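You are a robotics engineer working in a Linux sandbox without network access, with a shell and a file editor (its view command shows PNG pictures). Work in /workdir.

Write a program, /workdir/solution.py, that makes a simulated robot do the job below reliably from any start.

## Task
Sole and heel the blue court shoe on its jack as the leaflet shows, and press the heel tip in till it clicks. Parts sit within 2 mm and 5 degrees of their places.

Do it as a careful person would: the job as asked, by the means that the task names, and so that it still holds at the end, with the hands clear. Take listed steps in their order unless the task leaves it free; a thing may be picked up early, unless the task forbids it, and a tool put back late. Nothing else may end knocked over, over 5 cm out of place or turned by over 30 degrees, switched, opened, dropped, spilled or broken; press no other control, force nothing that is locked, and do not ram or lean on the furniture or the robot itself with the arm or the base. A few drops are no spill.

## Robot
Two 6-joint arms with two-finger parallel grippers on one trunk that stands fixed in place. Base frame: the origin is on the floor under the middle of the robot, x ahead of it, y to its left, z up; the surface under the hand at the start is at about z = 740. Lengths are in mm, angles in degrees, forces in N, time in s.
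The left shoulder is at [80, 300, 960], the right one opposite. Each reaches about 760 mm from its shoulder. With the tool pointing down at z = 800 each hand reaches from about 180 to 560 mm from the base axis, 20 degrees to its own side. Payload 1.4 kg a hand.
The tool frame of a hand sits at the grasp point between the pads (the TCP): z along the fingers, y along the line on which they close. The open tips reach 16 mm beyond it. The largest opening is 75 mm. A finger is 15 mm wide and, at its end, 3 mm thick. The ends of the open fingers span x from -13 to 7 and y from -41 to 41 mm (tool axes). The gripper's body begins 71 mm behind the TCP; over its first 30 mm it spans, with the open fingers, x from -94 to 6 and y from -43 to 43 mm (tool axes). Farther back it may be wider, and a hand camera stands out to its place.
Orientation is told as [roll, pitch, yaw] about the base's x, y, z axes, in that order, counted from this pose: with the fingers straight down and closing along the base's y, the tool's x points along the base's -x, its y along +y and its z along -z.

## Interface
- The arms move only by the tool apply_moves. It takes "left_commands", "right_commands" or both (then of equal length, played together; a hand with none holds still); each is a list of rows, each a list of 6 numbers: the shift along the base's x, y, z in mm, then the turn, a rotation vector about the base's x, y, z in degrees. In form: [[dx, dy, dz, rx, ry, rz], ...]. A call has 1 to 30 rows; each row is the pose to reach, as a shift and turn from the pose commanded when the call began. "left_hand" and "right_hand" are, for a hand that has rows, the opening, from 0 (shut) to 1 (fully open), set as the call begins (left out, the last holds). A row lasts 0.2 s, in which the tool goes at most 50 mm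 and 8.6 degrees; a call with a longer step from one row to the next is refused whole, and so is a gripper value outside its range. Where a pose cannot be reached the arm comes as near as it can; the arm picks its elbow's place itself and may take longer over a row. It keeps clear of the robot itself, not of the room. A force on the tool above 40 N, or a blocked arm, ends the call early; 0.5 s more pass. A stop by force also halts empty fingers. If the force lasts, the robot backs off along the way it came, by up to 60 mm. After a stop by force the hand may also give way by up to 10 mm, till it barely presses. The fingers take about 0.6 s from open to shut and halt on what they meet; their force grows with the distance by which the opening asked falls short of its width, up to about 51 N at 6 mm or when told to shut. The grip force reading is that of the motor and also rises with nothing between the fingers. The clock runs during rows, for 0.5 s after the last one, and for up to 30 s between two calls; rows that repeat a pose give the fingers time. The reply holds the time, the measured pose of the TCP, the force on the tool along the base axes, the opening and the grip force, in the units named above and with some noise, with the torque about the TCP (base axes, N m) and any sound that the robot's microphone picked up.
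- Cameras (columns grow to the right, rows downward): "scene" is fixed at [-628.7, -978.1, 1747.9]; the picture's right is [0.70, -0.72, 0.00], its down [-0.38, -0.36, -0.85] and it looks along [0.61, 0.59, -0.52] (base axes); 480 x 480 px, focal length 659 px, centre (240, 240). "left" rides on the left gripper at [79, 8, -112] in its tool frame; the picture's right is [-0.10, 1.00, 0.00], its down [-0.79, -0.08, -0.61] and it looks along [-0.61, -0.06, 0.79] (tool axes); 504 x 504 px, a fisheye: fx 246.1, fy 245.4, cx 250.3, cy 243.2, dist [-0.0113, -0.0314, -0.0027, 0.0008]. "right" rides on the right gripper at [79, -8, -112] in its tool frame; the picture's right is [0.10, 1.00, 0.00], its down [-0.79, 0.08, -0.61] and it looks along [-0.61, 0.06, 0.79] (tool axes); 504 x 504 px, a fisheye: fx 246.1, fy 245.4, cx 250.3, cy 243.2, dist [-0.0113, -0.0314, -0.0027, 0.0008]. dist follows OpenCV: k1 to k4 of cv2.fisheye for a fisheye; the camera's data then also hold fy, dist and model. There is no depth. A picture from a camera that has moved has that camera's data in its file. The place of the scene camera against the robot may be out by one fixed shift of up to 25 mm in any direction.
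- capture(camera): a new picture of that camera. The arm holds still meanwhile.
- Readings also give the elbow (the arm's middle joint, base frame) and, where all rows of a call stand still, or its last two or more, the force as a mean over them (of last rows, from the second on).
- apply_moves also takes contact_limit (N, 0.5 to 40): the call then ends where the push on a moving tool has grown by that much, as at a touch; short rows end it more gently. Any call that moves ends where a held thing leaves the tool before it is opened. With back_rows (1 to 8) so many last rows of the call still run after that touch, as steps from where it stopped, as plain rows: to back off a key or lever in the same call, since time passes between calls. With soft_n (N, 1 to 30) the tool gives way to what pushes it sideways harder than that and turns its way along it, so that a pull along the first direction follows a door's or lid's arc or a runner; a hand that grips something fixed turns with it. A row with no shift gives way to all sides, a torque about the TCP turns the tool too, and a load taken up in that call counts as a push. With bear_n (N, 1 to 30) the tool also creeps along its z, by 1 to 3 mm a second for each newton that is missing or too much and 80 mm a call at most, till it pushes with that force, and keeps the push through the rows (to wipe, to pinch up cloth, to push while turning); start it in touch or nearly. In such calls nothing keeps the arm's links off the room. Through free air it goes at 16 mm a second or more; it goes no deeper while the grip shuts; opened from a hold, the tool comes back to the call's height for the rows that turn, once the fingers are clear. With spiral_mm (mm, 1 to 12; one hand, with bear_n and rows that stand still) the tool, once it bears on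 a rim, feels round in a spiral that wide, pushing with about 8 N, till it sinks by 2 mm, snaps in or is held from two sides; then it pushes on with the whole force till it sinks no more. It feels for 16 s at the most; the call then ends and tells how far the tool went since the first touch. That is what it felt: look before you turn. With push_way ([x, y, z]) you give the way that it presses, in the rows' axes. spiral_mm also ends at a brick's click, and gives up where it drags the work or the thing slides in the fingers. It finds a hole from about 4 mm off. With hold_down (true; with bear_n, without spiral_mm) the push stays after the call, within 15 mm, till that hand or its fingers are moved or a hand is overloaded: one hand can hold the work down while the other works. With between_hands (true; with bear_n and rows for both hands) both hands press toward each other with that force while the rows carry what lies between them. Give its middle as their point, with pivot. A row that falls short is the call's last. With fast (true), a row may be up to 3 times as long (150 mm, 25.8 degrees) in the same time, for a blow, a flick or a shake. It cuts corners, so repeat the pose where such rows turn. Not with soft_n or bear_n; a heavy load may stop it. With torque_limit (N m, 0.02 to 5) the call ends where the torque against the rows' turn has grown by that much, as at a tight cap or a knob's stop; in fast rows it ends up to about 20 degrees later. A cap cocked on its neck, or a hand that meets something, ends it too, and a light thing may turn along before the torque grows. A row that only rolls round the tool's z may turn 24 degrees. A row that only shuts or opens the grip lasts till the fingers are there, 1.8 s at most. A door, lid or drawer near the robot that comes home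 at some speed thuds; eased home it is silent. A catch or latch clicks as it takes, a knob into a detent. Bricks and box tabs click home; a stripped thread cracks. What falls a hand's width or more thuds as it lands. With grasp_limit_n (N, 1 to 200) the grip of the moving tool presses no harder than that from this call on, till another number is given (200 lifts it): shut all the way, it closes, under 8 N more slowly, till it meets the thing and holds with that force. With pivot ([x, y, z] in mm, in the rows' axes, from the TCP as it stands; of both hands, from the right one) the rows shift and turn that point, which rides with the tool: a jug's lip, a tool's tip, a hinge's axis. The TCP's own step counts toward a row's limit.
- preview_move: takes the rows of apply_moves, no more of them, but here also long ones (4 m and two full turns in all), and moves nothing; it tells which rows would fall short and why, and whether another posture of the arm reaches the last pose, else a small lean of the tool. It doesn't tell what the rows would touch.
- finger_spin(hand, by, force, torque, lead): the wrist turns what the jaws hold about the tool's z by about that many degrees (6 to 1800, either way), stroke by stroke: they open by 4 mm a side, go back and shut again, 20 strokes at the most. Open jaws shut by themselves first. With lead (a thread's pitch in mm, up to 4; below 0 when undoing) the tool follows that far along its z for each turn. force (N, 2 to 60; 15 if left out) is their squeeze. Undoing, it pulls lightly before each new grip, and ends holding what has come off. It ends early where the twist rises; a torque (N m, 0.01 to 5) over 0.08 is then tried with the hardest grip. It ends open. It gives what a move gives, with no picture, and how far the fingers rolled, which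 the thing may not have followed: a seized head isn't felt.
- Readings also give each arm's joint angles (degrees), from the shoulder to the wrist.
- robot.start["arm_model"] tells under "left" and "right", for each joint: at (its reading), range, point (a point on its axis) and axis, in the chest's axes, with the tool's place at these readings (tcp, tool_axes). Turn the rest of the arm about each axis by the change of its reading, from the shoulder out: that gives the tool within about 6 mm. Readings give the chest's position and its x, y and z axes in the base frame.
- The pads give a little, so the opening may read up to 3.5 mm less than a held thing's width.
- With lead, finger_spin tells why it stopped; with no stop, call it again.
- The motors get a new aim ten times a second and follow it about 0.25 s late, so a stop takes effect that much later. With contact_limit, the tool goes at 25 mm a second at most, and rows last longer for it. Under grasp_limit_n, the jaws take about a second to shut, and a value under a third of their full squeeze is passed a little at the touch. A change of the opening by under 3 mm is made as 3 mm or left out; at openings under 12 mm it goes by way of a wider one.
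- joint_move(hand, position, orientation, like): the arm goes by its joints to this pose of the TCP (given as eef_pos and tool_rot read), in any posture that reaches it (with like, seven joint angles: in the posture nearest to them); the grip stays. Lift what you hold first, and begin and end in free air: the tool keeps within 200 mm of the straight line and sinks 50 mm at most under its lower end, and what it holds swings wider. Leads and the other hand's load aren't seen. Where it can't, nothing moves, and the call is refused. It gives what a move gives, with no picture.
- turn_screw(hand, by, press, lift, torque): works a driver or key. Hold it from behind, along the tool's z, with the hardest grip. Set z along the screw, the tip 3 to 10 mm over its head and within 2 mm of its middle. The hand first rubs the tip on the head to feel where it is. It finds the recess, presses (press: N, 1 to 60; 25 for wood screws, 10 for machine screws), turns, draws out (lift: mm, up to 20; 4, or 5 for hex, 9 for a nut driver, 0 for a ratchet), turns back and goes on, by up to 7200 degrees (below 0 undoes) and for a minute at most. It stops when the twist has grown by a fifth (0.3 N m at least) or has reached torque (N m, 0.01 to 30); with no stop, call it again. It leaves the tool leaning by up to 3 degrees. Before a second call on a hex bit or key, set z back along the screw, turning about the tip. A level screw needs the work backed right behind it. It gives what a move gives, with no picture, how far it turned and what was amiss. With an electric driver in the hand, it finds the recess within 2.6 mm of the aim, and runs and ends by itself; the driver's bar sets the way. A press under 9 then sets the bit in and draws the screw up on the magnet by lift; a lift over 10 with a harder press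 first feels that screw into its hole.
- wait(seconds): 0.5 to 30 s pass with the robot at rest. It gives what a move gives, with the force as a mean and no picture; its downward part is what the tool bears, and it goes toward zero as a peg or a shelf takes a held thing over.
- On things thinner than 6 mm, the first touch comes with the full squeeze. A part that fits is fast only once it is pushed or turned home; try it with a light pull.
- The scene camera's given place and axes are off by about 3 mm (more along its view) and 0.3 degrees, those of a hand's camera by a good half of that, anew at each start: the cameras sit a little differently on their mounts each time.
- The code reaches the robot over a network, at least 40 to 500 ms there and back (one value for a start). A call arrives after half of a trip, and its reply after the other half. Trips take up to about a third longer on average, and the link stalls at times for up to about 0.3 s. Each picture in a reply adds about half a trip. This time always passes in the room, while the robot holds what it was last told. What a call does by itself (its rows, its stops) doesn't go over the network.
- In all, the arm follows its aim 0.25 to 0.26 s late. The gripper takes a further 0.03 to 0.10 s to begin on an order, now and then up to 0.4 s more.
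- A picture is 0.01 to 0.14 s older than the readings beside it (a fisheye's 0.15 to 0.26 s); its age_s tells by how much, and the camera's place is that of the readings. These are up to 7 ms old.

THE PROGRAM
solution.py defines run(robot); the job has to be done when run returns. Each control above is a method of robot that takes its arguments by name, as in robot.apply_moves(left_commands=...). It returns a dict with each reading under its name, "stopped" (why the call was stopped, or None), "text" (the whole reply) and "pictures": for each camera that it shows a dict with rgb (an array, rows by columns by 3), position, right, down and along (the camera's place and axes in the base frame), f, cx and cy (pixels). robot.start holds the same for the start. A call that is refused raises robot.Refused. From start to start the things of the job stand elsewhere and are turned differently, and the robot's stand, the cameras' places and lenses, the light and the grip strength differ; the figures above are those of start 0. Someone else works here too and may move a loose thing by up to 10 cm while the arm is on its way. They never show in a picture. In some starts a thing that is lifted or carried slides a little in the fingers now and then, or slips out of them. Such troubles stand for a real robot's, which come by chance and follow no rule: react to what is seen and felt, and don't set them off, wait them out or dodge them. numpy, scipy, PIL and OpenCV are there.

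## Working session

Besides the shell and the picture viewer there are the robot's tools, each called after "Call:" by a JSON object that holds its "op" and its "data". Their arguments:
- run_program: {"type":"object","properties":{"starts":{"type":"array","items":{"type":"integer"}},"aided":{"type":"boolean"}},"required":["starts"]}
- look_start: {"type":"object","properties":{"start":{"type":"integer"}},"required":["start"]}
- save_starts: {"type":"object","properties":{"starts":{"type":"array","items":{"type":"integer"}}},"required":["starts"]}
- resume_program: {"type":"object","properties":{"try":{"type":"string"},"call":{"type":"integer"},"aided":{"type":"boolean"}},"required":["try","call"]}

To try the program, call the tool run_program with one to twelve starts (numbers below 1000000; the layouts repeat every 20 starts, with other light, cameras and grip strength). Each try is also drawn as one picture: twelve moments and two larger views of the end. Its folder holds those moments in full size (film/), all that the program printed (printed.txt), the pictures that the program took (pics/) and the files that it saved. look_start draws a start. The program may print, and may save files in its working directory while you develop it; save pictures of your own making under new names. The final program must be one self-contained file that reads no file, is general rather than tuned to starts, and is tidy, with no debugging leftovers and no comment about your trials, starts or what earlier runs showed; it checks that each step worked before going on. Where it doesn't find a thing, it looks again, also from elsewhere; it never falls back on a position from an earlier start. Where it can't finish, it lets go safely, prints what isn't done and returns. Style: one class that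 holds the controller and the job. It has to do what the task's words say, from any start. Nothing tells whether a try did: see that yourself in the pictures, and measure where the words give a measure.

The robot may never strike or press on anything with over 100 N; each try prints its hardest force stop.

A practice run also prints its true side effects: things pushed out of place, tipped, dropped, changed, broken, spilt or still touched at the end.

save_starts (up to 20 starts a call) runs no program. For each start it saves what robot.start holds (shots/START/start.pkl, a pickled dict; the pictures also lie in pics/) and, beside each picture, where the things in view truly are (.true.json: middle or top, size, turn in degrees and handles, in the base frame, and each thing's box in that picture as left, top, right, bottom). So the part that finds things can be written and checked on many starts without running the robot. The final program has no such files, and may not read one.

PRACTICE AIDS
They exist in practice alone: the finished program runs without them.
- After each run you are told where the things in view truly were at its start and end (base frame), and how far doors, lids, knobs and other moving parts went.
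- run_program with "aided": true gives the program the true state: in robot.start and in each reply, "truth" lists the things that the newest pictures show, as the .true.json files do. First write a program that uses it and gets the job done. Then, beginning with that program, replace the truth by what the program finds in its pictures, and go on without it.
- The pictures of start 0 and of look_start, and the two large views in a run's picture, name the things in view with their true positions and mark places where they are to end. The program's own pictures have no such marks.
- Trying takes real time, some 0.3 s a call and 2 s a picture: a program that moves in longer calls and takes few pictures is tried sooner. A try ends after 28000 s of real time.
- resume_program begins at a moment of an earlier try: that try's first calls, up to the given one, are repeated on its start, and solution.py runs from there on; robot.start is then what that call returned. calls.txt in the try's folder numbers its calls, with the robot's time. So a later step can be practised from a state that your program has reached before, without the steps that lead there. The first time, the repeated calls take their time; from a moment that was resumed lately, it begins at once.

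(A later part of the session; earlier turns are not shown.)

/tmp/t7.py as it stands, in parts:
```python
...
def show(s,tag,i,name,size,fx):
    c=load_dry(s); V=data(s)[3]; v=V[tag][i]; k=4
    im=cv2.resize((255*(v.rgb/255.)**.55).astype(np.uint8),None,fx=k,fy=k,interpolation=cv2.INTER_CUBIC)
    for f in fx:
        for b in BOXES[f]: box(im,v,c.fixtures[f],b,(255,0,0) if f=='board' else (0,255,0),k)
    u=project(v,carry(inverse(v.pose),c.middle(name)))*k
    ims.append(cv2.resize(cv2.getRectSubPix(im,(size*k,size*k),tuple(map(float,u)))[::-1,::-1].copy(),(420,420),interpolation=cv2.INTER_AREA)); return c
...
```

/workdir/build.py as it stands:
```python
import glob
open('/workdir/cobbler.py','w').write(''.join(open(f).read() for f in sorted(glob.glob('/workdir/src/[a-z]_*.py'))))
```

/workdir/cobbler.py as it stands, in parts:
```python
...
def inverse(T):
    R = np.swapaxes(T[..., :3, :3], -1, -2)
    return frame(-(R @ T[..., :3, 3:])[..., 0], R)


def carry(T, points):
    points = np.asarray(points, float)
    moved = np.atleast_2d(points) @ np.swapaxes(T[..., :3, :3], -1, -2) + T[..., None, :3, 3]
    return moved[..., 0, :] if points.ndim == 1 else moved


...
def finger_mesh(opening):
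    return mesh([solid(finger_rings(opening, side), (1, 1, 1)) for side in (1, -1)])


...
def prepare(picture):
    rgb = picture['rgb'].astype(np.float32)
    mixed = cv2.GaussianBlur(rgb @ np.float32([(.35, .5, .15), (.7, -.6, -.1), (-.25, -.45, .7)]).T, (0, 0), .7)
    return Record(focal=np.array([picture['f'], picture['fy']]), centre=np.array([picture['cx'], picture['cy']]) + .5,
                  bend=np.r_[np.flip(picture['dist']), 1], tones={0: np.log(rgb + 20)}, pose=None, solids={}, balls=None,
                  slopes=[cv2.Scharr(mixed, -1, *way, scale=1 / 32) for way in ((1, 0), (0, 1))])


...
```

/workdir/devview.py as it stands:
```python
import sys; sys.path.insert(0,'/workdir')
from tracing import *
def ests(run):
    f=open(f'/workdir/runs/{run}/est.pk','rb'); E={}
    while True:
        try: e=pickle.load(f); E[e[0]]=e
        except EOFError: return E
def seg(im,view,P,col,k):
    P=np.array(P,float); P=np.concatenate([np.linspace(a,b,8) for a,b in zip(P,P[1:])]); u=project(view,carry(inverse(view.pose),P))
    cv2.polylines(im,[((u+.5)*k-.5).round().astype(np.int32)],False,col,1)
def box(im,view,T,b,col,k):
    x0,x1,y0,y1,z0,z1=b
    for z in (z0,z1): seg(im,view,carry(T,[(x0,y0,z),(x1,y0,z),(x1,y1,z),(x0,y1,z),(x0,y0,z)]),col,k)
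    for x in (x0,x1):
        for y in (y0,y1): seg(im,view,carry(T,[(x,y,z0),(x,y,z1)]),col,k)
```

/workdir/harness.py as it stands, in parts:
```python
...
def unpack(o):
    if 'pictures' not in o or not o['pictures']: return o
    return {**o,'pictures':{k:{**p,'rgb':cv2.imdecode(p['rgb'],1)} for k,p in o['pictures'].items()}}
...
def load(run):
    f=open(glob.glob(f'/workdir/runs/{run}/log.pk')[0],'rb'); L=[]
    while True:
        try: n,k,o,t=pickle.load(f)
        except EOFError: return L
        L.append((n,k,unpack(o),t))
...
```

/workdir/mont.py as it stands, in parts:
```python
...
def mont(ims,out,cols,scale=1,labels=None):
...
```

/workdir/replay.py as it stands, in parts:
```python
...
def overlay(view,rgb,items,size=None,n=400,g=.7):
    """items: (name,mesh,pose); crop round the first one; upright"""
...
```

```bash
cd /workdir; sed -n '/MOUNT tip/,$p' runs/015_start17/trace.txt | grep -vE "glide|travel" | cut -c1-190 | head -125 | tail -n +5
```

```text
314  look r  |  | T [532.0 -268.0 748.0] t34 h138
316  look r  |  | T [532.0 -268.0 748.0] t34 h138
316  identify tip score 0.57/131 at [523 -270 746] t161 h178 1.9s
316 CONFIRM tip
318  look r  |  | T [532.0 -268.0 748.0] t34 h138
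321  look r  |  | T [532.0 -268.0 748.0] t34 h138
323  look r  |  | T [532.0 -268.0 748.0] t34 h138
323  identify tip score 0.66/280 at [527 -268 754] t33 h138 1.4s
324  look r tip 0.80/75 | at [528 -268 753] t33 h139 | T [532.0 -268.0 748.0] t34 h138
324 ADVANCE tip
324 PICK tip right way [-0.71 0.00 -0.71] close [-0.00 -1.00 0.00] at [-9 0 51] width 35.0
326  look r tip 0.67/62 | at [527 -268 753] t33 h139 | T [532.0 -268.0 748.0] t34 h138
328  look r tip 0.65/65 | at [527 -268 753] t33 h139 | T [532.0 -268.0 748.0] t34 h138
329  fingers r 46.0 -> 46.0 0.1
331  look r tip 0.83/65 | at [527 -269 753] t33 h139 | T [532.0 -268.0 748.0] t34 h138
333  look r tip 0.78/65 | at [527 -268 753] t33 h138 | T [532.0 -268.0 748.0] t34 h138
334  fingers r 0.0 -> 31.9 50.0
335   slide r [-0.1 -0.1 35.0] miss [-1.5 0.7 -3.4] F [-2 -1 -1]
336  look r tip 0.74/59 | in [0.7 -0.2 0.5] [1 0 0] | T [529.0 -269.0 780.0] t34 h137
336 ADVANCE tip
336 FIT tip holder
338  look r tip 0.64/60 | in [0.8 -0.2 0.4] [1 1 0] | T [348.0 -189.0 799.0] t2 h-91
341  look l tip 0.88/60 | in [-4.1 -0.4 0.5] [0 -3 -0] | T [345.0 -188.0 786.0] t2 h-91
342  look r tip 0.67/58 | in [1.6 0.2 -2.1] [2 -1 2] | T [345.0 -188.0 786.0] t2 h-91
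343   slide r [1.9 -0.9 -3.3] miss [-1.9 1.3 -1.0] F [0 0 -0]
344  look l tip 0.89/61 | in [-3.9 -0.4 -0.3] [0 -3 -0] | T [344.0 -186.0 781.0] t2 h-92
345  look r tip 0.63/56 | in [2.2 -0.2 -3.8] [4 -1 4] | T [344.0 -186.0 781.0] t2 h-92
345 THREAD tip
348  look l tip 0.84/58 | in [-3.9 -0.0 0.7] [0 -3 -1] | T [346.0 -189.0 778.0] t1 h-96
349  look r tip 0.56/56 | in [2.4 -0.1 -5.3] [-0 -3 -2] | T [346.0 -189.0 778.0] t1 h-96
353  look l tip 0.89/59 | in [-3.4 -0.9 0.2] [0 -3 0] | T [347.0 -190.0 779.0] t2 h-88
354  look r tip! 0.49/59 | in [-3.7 -0.5 0.3] [0 -3 0] | T [347.0 -190.0 778.0] t2 h-88
357  look l tip 0.88/59 | in [-4.8 -0.4 0.1] [0 -3 -0] | T [347.0 -182.0 779.0] t2 h-90
358  look r tip! 0.45/59 | in [-4.9 -0.3 0.2] [0 -3 -0] | T [347.0 -182.0 779.0] t2 h-90
359   slide r [0.3 0.2 -6.3] miss [0.3 -0.4 1.6] F [-1 0 4]
360  look l tip 0.89/61 | in [-5.0 -0.5 -0.2] [0 -3 0] | T [347.0 -181.0 774.0] t2 h-90
361  look r tip 0.59/61 | in [1.9 -1.4 2.4] [4 5 1] | T [347.0 -181.0 774.0] t2 h-90
362   slide r [0.0 0.0 8.0] miss [-0.5 -0.9 -0.1] F [-0 0 -1]
363  look l tip 0.93/62 | in [-3.9 -0.4 -0.1] [0 -3 0] | T [347.0 -182.0 782.0] t2 h-90
364  look r tip 0.56/61 | in [-0.6 2.5 -1.4] [-5 -5 -2] | T [347.0 -182.0 782.0] t2 h-90
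367  look l tip 0.92/59 | in [-5.6 -0.0 0.6] [0 -4 0] | T [346.0 -185.0 778.0] t5 h-85
368  look r tip! 0.42/60 | in [-5.6 -0.4 0.5] [0 -4 0] | T [346.0 -185.0 778.0] t5 h-85
370  look l tip 0.92/62 | in [-6.2 -0.4 0.3] [0 -4 0] | T [347.0 -181.0 781.0] t3 h-90
371  look r tip! 0.42/59 | in [-6.2 -0.3 0.5] [0 -4 0] | T [347.0 -181.0 781.0] t3 h-90
372   slide r [0.5 0.2 -7.2] miss [0.3 0.1 0.7] F [-0 -0 3]
373  look l tip 0.93/59 | in [-6.6 -0.1 0.3] [0 -4 -0] | T [348.0 -181.0 774.0] t3 h-90
374  look r tip! 0.35/60 | in [-6.6 -0.1 0.3] [0 -4 -0] | T [348.0 -181.0 774.0] t3 h-90
375   slide r [-0.5 -0.0 -9.7] miss [0.9 -0.3 9.2] F [-1 -2 8]
376  look l tip 0.94/59 | in [-6.6 -0.1 0.5] [-0 -4 -0] | T [348.0 -181.0 774.0] t4 h-91
377  look r tip 0.56/57 | in [-2.3 -1.2 1.2] [-2 -5 -4] | T [348.0 -180.0 774.0] t4 h-91
378   slide r [0.6 -2.2 -15.0] miss [-0.2 1.9 14.5] F [-3 -3 10]
379  look l tip 0.91/60 | in [-5.1 -0.5 1.1] [0 -4 -1] | T [348.0 -180.0 774.0] t6 h-88
380  look r tip! 0.46/59 | in [-5.4 -0.3 1.1] [0 -4 -1] | T [349.0 -179.0 774.0] t6 h-88
381   slide r [-1.0 0.1 -15.4] miss [1.6 2.2 15.0] F [-1 -6 12]
382  look l tip 0.92/59 | in [-5.5 -0.2 1.1] [0 -4 -1] | T [349.0 -178.0 774.0] t6 h-91
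383  look r tip! 0.49/58 | in [-5.7 -0.1 1.1] [0 -4 -1] | T [350.0 -177.0 774.0] t6 h-91
383 RELEASE tip
384  fingers r 42.9 -> 42.9 0.0
385   slide r [0.0 0.0 35.0] miss [0.7 -1.1 0.4] F [-1 -0 -1]
386  look l tip! 0.15/73 | at [342 -182 776] t3 h-91 | T [351.0 -133.0 758.0] t180 h87
387  look r tip 0.55/71 | at [346 -183 781] t10 h-94 | T [351.0 -133.0 758.0] t180 h87
387 ADVANCE tip
388 PICK tip left way [0.54 0.00 -0.84] close [0.00 1.00 0.00] at [-5 0 50] width 35.0
390  look l tip! 0.24/63 | at [346 -183 781] t10 h-94 | T [351.0 -133.0 758.0] t180 h87
391  look r tip! 0.19/43 | at [346 -183 781] t10 h-94 | T [351.0 -133.0 758.0] t180 h87
391 MISHAP the tip is not seen where it was
391 RETREAT
391 FIND tip
391 CONFIRM tip
394  look r  |  | T [351.0 -133.0 758.0] t180 h87
396  look r  |  | T [351.0 -133.0 758.0] t180 h87
398  look r  |  | T [351.0 -133.0 758.0] t180 h87
398  identify tip score 0.31/235 at [344 -159 773] t34 h1 1.1s
400  look r pla! 0.40/39 |  | T [351.0 -133.0 758.0] t180 h87
402  look r  |  | T [351.0 -133.0 758.0] t180 h87
404  look r  |  | T [351.0 -133.0 758.0] t180 h87
404  identify tip score 0.71/205 at [344 -133 752] t179 h178 1.9s
404 CONFIRM tip
406  look r sho 0.80/13 |  | T [351.0 -133.0 758.0] t180 h87
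408  look r  |  | T [351.0 -133.0 758.0] t180 h87
410  look r  |  | T [351.0 -133.0 758.0] t180 h87
410  identify tip score 0.69/332 at [344 -133 752] t179 h86 1.4s
411  look r tip 0.83/92 | at [344 -133 752] t179 h54 | T [351.0 -133.0 758.0] t180 h87
411 ADVANCE tip
411 PICK tip right way [0.09 0.00 1.00] close [0.00 -1.00 0.00] at [-7 -0 44] width 35.0
413  look r tip 0.84/77 | at [344 -133 752] t179 h92 | T [351.0 -133.0 758.0] t180 h87
415  look r tip 0.79/82 | at [344 -133 752] t179 h103 | T [351.0 -133.0 758.0] t180 h87
416  fingers r 46.0 -> 46.0 0.1
418  look r tip 0.83/86 | at [344 -133 752] t179 h103 | T [351.0 -133.0 758.0] t180 h87
420  look r tip 0.75/89 | at [344 -133 752] t179 h105 | T [351.0 -133.0 758.0] t180 h87
421  fingers r 0.0 -> 31.9 50.1
422   slide r [0.4 -0.0 35.0] miss [-0.1 -0.5 0.1] F [-0 0 -1]
423  look r tip 0.86/68 | in [3.0 -0.3 -3.5] [-1 3 -0] | T [350.0 -133.0 794.0] t180 h87
423 ADVANCE tip
425  look l tip 0.87/34 | in [2.4 -0.1 -3.3] [1 0 1] | T [434.0 128.0 982.0] t91 h177
426  look r tip 0.83/67 | in [3.3 -0.3 -3.7] [0 1 0] | T [434.0 128.0 982.0] t91 h177
426 PICK tip left way [-0.00 -0.57 -0.82] close [1.00 -0.00 0.00] at [-1 -2 50] width 34.9
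428  look l tip 0.61/55 | in [7.1 -9.5 5.8] [107 -111 -37] | T [434.0 128.0 982.0] t92 h177
429  look r tip 0.78/67 | in [7.2 -9.7 5.9] [107 -111 -37] | T [434.0 128.0 982.0] t92 h177
431  look l tip 0.63/57 | in [7.0 -9.4 5.7] [107 -111 -37] | T [434.0 128.0 982.0] t92 h177
432  look r tip 0.66/67 | in [7.0 -9.5 5.7] [107 -111 -37] | T [434.0 128.0 982.0] t92 h177
433  fingers l 45.9 -> 46.0 0.1
435  look l tip 0.64/58 | in [6.3 -8.8 4.8] [107 -112 -37] | T [433.0 128.0 981.0] t92 h177
436  look r tip 0.53/68 | in [6.3 -8.8 4.9] [107 -112 -37] | T [433.0 128.0 981.0] t92 h177
438  look l sho! 0.46/15 tip 0.68/59 | in [6.2 -8.7 4.7] [107 -112 -37] | T [433.0 128.0 981.0] t92 h177
439  look r tip! 0.48/68 | in [6.2 -8.7 4.7] [107 -112 -37] | T [433.0 128.0 981.0] t92 h177
440  fingers l 0.0 -> 32.7 49.7
441  fingers r 44.7 -> 44.5 0.0
442   slide r [2.4 -49.9 1.8] miss [-1.8 1.2 -0.8] F [3 2 -2]
443  look l sho 0.70/16 tip 0.70/58 | in [-0.6 -0.6 -0.6] [-1 1 -4] | T [433.0 128.0 980.0] t92 h177
444  look r hee! 0.42/17 tip 0.68/75 | in [0.4 0.5 -0.8] [3 1 -5] | T [433.0 128.0 980.0] t92 h177
444 ADVANCE tip
445 FIT tip holder
447  look l tip 0.72/58 | in [-0.0 1.0 -1.0] [3 2 -4] | T [347.0 -182.0 809.0] t6 h64
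448  look r tip 0.77/27 | in [0.0 1.0 -1.0] [2 2 -4] | T [347.0 -182.0 809.0] t6 h64
451  look l tip 0.65/58 | in [0.0 1.1 -1.0] [2 2 -4] | T [350.0 -181.0 791.0] t4 h64
452  look r tip 0.79/52 | in [0.2 -0.1 -1.6] [1 1 -3] | T [350.0 -181.0 791.0] t4 h64
453   slide l [-3.2 -6.8 -10.6] miss [-2.1 4.0 -1.4] F [-0 1 0]
454  look l tip 0.75/55 | in [0.2 -0.2 -1.5] [0 1 -4] | T [346.0 -182.0 779.0] t1 h62
455  look r tip 0.74/52 | in [0.0 -0.7 -1.9] [-0 1 -3] | T [346.0 -182.0 779.0] t1 h62
455 THREAD tip
```

```bash
cd /workdir; cat > show.py <<'E'
"""dev only: python3 show.py RUN n,n,.. names [size] -> v/a.png overlays of the estimates"""
import sys; sys.path.insert(0,'/workdir')
from devview import *
def entries(run,want):
    fh=open(f'/workdir/runs/{run}/log.pk','rb'); i=0; out={}; first=min(ests_cached(run))
    while True:
        try: e=pickle.load(fh)
        except EOFError: return out
        if i==0 and os.path.exists(f'/workdir/runs/{run}/first.txt'): i=int(open(f'/workdir/runs/{run}/first.txt').read())
        if i in want: out[i]=unpack(e[2])
        if i>=max(want): return out
        i+=1
_E={}
def ests_cached(run):
    if run not in _E: _E[run]=ests(run)
    return _E[run]
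def view_at(run,n,o):
    e=ests_cached(run)[n]; p=o['pictures'][e[1]]; v=prepare(p); v.rgb=p['rgb']; v.pose=e[2]; v.balls=e[4]; I=inverse(v.pose)
    v.solids={k:carry(I@T,(finger_mesh(e[5][k]) if k in SIDE else MESH[k]).triangles) for k,T in e[3].items()}
    return v,e
if __name__=='__main__':
    run=sys.argv[1]; ns=[int(x) for x in sys.argv[2].split(',')]; names=sys.argv[3].split(','); size=int(sys.argv[4]) if len(sys.argv)>4 else None
    O=entries(run,ns); ims=[]
    for n in ns:
        v,e=view_at(run,n,O[n])
        ims.append(overlay(v,v.rgb,[(k,finger_mesh(e[5][k]) if k in SIDE else MESH[k],e[3][k]) for k in names if k in e[3]],size,n=380 if len(ns)>6 else 480,g=.6))
    mont(ims,'v/a.png',4 if len(ns)>6 else 3,1,['%d%s'%(n,ests_cached(run)[n][1][0]) for n in ns])
E
python3 show.py 015_start17 336,341,342,344,357,358 tip,holder,right,cork,plate 170
```

```text
(no output)
```

View /workdir/v/a.png

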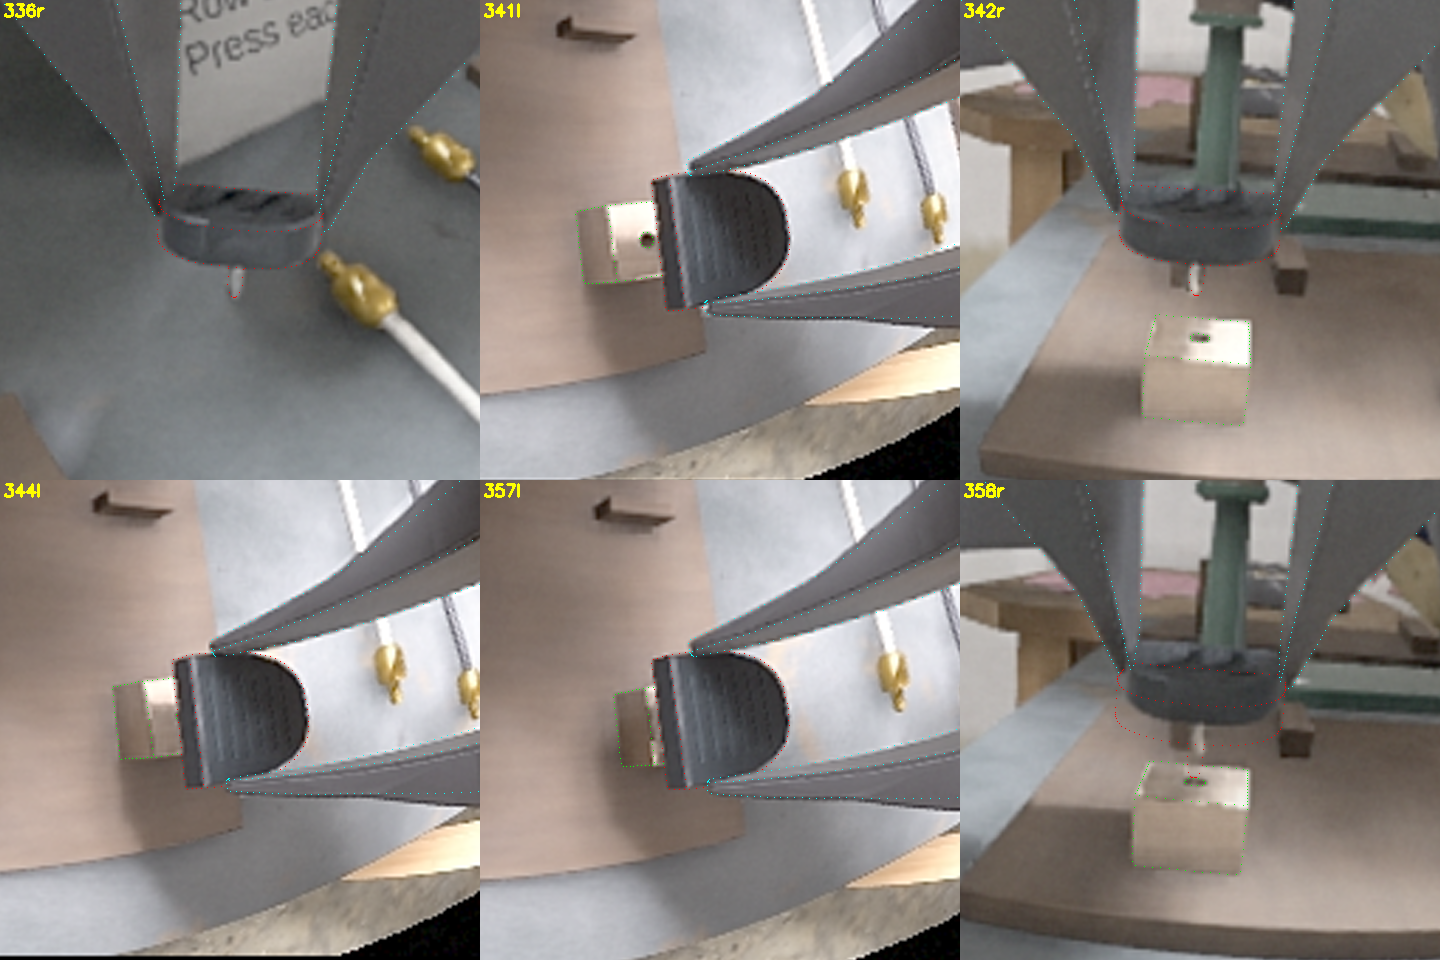

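```bash
cd /workdir; python3 - <<'E'
import json,glob
S={}
for p in glob.glob('shots/*/pics/*.true.json'):
    for t in json.load(open(p))['things']:
        if t['name'] in('heel tip','heel plate','block heel'): S.setdefault(t['name'],set()).add(tuple(t['size']))
print(S)
E
grep -hE "fingers . 0.0|PICK" runs/015_start0/trace.txt runs/015_start4/trace.txt | cut -c1-110 | awk '/PICK/{p=$3" "$NF} /fingers/{print p,$(NF-1)}' | sort | uniq | tr '\n' ';'; cat refit.py tables.py /tmp/r1.py
```

```text
{'block heel': {(56.0, 56.0, 32.0)}, 'heel plate': {(35.0, 36.0, 3.0)}, 'heel tip': {(35.0, 35.0, 20.0)}}
cork 58.3 56.7;cork 58.3 56.8;heel 34.9 36.6;heel 34.9 36.7;heel 36.5 36.4;plate 34.9 34.3;plate 34.9 34.4;shank 19.2 18.5;shank 19.2 18.7;shank 24.1 22.3;sole 54.6 54.0;sole 54.6 54.1;tip 34.9 31.7;tip 34.9 31.9;tip 34.9 33.3;tip 35.0 32.0;tip 35.0 33.0;tip 35.0 33.7;tread 58.0 56.7;tread 58.1 56.8;"""dev only: joint fit of shapes, poses and cameras"""
from replay import *
import tables
OUT=tables.ORDER[-6:]
USES={'shoe':['ARCH','PINS','INSOLE','UPPER','RIM','PIN','POST'],'shank':['ARCH','PINS','HOLES','SHANK'],'cork':['PINS','HOLES','CORK'],'sole':['ARCH','PINS','HOLES','SOLE'],
 'tread':['PINS','HOLES','TREAD'],'heel':['HOLES','HEEL'],'plate':['HOLES','HEEL'],'tip':['HEEL','TIP_PIN'],'holder':['HOLDER']}
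def bld(k,a=None,b=None):
    if a is None: return shape(k)
    old=getattr(cb,a); setattr(cb,a,old+1e-6*b); m=shape(k); setattr(cb,a,old); return m
def mk(p,T,h,sd=(1.,.2),op=75.):
    v=prepare(p); v.pose=T.copy(); v.T0=T.copy(); v.sd=sd; v.balls=np.array([[0,0,-99,1.]]); v.own=carry(inverse(CAMERA[h]),finger_mesh(op).triangles); v.rgb=p['rgb']; v.glare=0; return v
def fit(sets,sigmas,free=True,dmax=260,frozen=()):
    for sg in sigmas:
        idx={};N=0;basis={}
        for k in tables.ORDER:
            v=getattr(cb,k)
            if k in OUT: nr=unit(unit(np.roll(v,-1,0)-v)+unit(v-np.roll(v,1,0)))[:,::-1]*[1,-1]; basis[k]=[np.eye(len(v))[j][:,None]*nr for j in range(len(v))]
            else: basis[k]=[e.reshape(v.shape) for e in np.eye(v.size)]
            idx[k]=N+np.arange(len(basis[k])); N+=len(basis[k])
        NS=N; M={k:bld(k) for k in USES}
        dP={k:np.array([(bld(k,a,b).points-M[k].points)/1e-6 if free else 0*M[k].points for a in USES[k] for b in basis[a]]) for k in USES}
        HS=np.zeros((NS,NS)); gS=np.zeros(NS); back=[]; stat={k:[] for k in USES}
        for C,pose in sets:
            N=NS+7*len(C)+6*len(pose); H=np.zeros((N,N)); g=np.zeros(N); oo={k:NS+6*j+np.arange(6) for j,k in enumerate(pose)}; o=NS+6*len(pose)
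            for k in pose: H[np.ix_(oo[k],oo[k])]+=np.linalg.inv(doubt_about(k,np.eye(4),4,5))
            for v in C:
                a=o+np.arange(7); o+=7; pw=np.r_[spread(*v.sd),.3]**-2; H[a,a]+=pw; g[a]-=pw*np.r_[twist_of(inverse(v.T0)@v.pose),0]; v.a=a
                v.solids={k:carry(inverse(v.pose)@pose[k],M[k].triangles) for k in pose}; v.solids['own']=v.own
                for k in pose:
                    if np.linalg.norm(carry(pose[k],M[k].middle)-v.pose[:3,3])>dmax: continue
                    e=outline(v,k,M[k],pose[k])
                    if len(e.index)<10: continue
                    f=match(v,e,sg); w=e.weight*f.merit*f.alone/(1+(f.way/(sg*.7))**2)**2/.8**2; c=e.weight*e.clear
                    q=c@(np.minimum(1,f.merit/.6)*np.exp(-(f.way/1.2)**2))/(c.sum()+1); stat[k].append((q,c.sum()))
                    if sg<1.6 and q<.4: continue
                    J=(e.normals[:,None]@e.slope)[:,0]
                    JJ=np.c_[-J@adjoint(inverse(pose[k])@v.pose),f.polarity,J,np.einsum('pnj,nj->np',dP[k][:,e.index],J[:,:3])]
                    cols=np.r_[a,oo[k],np.concatenate([idx[b] for b in USES[k]])]
                    H[np.ix_(cols,cols)]+=JJ.T@(JJ*w[:,None]); g[cols]+=JJ.T@(w*f.way)
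            Hi=np.linalg.inv(H[NS:,NS:]); B=H[:NS,NS:]; HS+=H[:NS,:NS]-B@Hi@B.T; gS+=g[:NS]-B@Hi@g[NS:]; back.append((Hi,B,g[NS:],oo))
        for k in tables.ORDER:
            wv=np.full(len(idx[k]),3. if k in OUT else 1.)
            if k in('HEEL','PLATE','TIP'): wv[5::6]=300
            if k in frozen: wv[:]=1e8
            HS[idx[k],idx[k]]+=wv
        a=idx['PINS'][[1,4]]; HS[np.ix_(a,a)]+=1e6*np.array([[1,-1],[-1,1]]); gS[a]-=1e6*np.array([1,-1])*(cb.PINS[0,1]-cb.PINS[1,1])
        d=np.linalg.solve(HS,gS)
        for k in tables.ORDER: setattr(cb,k,getattr(cb,k)+sum(b*x for b,x in zip(basis[k],d[idx[k]])))
        for (C,pose),(Hi,B,g,oo) in zip(sets,back):
            x=np.r_[d,Hi@(g-B.T@d)]
            for k in pose: pose[k]=pose[k]@screw(x[oo[k]])
            for v in C: v.pose=v.pose@screw(x[v.a[:6]]); v.glare=x[v.a[6]]
        print(sg,' '.join('%s %.2f'%(k,np.average(np.array(v)[:,0],weights=np.array(v)[:,1])) for k,v in stat.items() if v),flush=True)
    cb.MESH.update({k:shape(k) for k in USES})
def save(): tables.write({k:getattr(cb,k) for k in tables.ORDER}); os.system('python3 /workdir/build.py')
"""dev: write src/b_a_tables.py from a dict of arrays"""
import numpy as np, textwrap
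DOC={'ARCH':'x of both bends and the rise between them','PINS':'x, y and top of the three locating pins',
'PIN':'radius, radius at the top, length of the taper','POST':'half sizes, half sizes at the top, heights of chamfer and top, bore',
'HOLES':'radius of a pin hole, half sizes of a slot','RIM':'height of the rim round the insole',
'HEEL':'D-shaped sections from the seat up; the last is also that of plate and tip','TIP_PIN':'radius, length, length of the point, thickness of the tip',
'HOLDER':'half sizes, height, radius of the hole','INSOLE':'outlines, counter-clockwise'}
ORDER=['ARCH','PINS','PIN','POST','HOLES','RIM','HEEL','TIP_PIN','HOLDER','INSOLE','UPPER','SOLE','SHANK','CORK','TREAD']
def write(p):
    out=['\n\n# ---------------------------------------------------------------- shapes of the shoe and its parts\n'
     '# Every part is given in its final place. The origin lies on the post\'s axis at the heel seat,\n# x runs from the toe to the heel and z up.\n\n']
    for k in ORDER:
        v=np.array(p[k],float); f=lambda a,d:'('+', '.join('%g'%(round(x,d)+0) for x in a)+')'
        d=1 if k in ORDER[-6:] else 2
        s=f(v,d)[1:-1] if v.ndim==1 else ', '.join(f(r,d).replace(' ','~') for r in v)
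        one=f'{k} = np.array([{s}])'.replace('~',' '); doc='  # '+DOC[k] if k in DOC else ''
        if len(one+doc)<=120: out.append(one+doc+'\n')
        else: out.append(f'{k} = np.array([{doc}\n'+'\n'.join('    '+l.replace('~',' ') for l in textwrap.wrap(s,113,break_on_hyphens=False))+'])\n')
    open('/workdir/src/b_a_tables.py','w').write(''.join(out))
import sys; sys.path.insert(0,'/workdir')
from refit import *
import cam
_,C=cam.load('004_start17'); p,pose,cams=pickle.load(open('model1.pkl','rb'))
V=[mk(c.p,frame(t,R),c.h,(.7,.15)) for c,(t,R) in zip(C,cams)]
P={k:frame(*v)@frame([0,0,{'sole':-.5,'tread':-3,'cork':-1.5,'shank':-1.7,'plate':-2,'heel':-.5,'tip':-.8}.get(k,0)]) for k,v in pose.items()}
sets=[(V,P)]; DS=pickle.load(open('v/ds11.pkl','rb'))
for s,(V,P,tr) in DS.items():
    if s in(1,2,3,11,18): P.pop('tip',None)
    if s==8: P.pop('heel')
    sets.append(([mk(p,T,h,(1.2,.3)) for p,T,h,q,lag in V],P))
for (V,P),(Ts,P2) in zip(sets,pickle.load(open('v/refit1.pkl','rb'))):
    P.update(P2)
    for v,T in zip(V,Ts): v.pose=T
fit(sets,[2,1.5],False); fit(sets,[2,1.5,1.5,1.2]+[1]*4,frozen=('RIM',))
for k in tables.ORDER[:-6]: print(k,getattr(cb,k).round(2).tolist())
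print('glare',[np.round(np.median([v.glare for v in V]),2) for V,P in sets])
save()
for k in USES:
    if k=='shoe': continue
    R=np.array([np.r_[(inverse(P['shoe'])@P[k])[2,3],(P[k]@frame(MESH[k].middle))[2,3]-P['shoe'][2,3],tilt(inverse(P['shoe'])@P[k])] for V,P in sets if k in P]); print(k,np.median(R,0),R[0])
pickle.dump([([v.pose for v in V],P) for V,P in sets],open('v/refit1.pkl','wb'))
V,P=sets[0]; ims=[]
for i,k in ((8,'shoe'),(1,'shoe'),(26,'heel'),(29,'heel'),(40,'tip'),(38,'tip'),(28,'plate'),(67,'shank'),(62,'sole'),(22,'cork'),(29,'tread')): ims.append(overlay(V[i],V[i].rgb,[(k,MESH[k],P[k])]))
V,P=sets[1]; ims.append(overlay(V[8],V[8].rgb,[('tip',MESH['tip'],P['tip'])]))
mont(ims,'v/a.png',4)
```

```bash
cd /workdir; python3 show.py 015_start17 413,420,423,425,428,443,444,452,454,455,333,323 tip 90
```

```text
Traceback (most recent call last):
  File "/workdir/show.py", line 26, in <module>
    ims.append(overlay(v,v.rgb,[(k,finger_mesh(e[5][k]) if k in SIDE else MESH[k],e[3][k]) for k in names if k in e[3]],size,n=380 if len(ns)>6 else 480,g=.6))
               ~~~~~~~^^^^^^^^^^^^^^^^^^^^^^^^^^^^^^^^^^^^^^^^^^^^^^^^^^^^^^^^^^^^^^^^^^^^^^^^^^^^^^^^^^^^^^^^^^^^^^^^^^^^^^^^^^^^^^^^^^^^^^^^^^^^^^^^^^^^^^^^
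  File "/workdir/replay.py", line 22, in overlay
    E=[outline(view,*it) for it in items]; u=E[0].pixels if len(E[0].pixels) else np.array([[250,150.]])
                                                                ~^^^
IndexError: list index out of range
```

View /workdir/v/a.png

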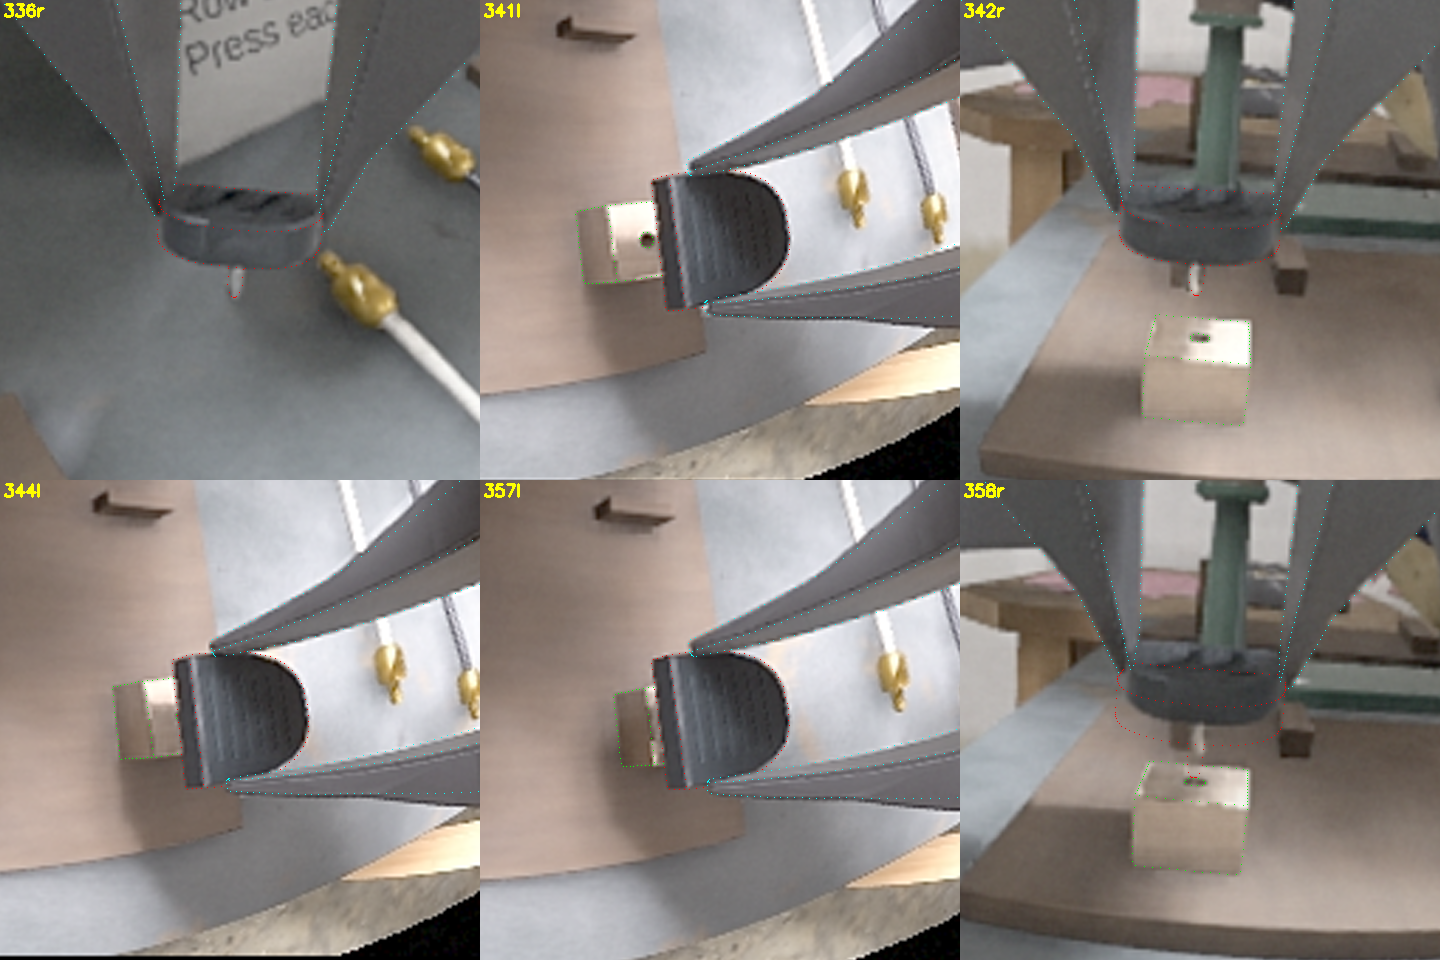

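```bash
cd /workdir; python3 show.py 015_start17 413,420,423,425,428,443,444,452,454,455,333,324 tip 90
```

```text
(no output)
```

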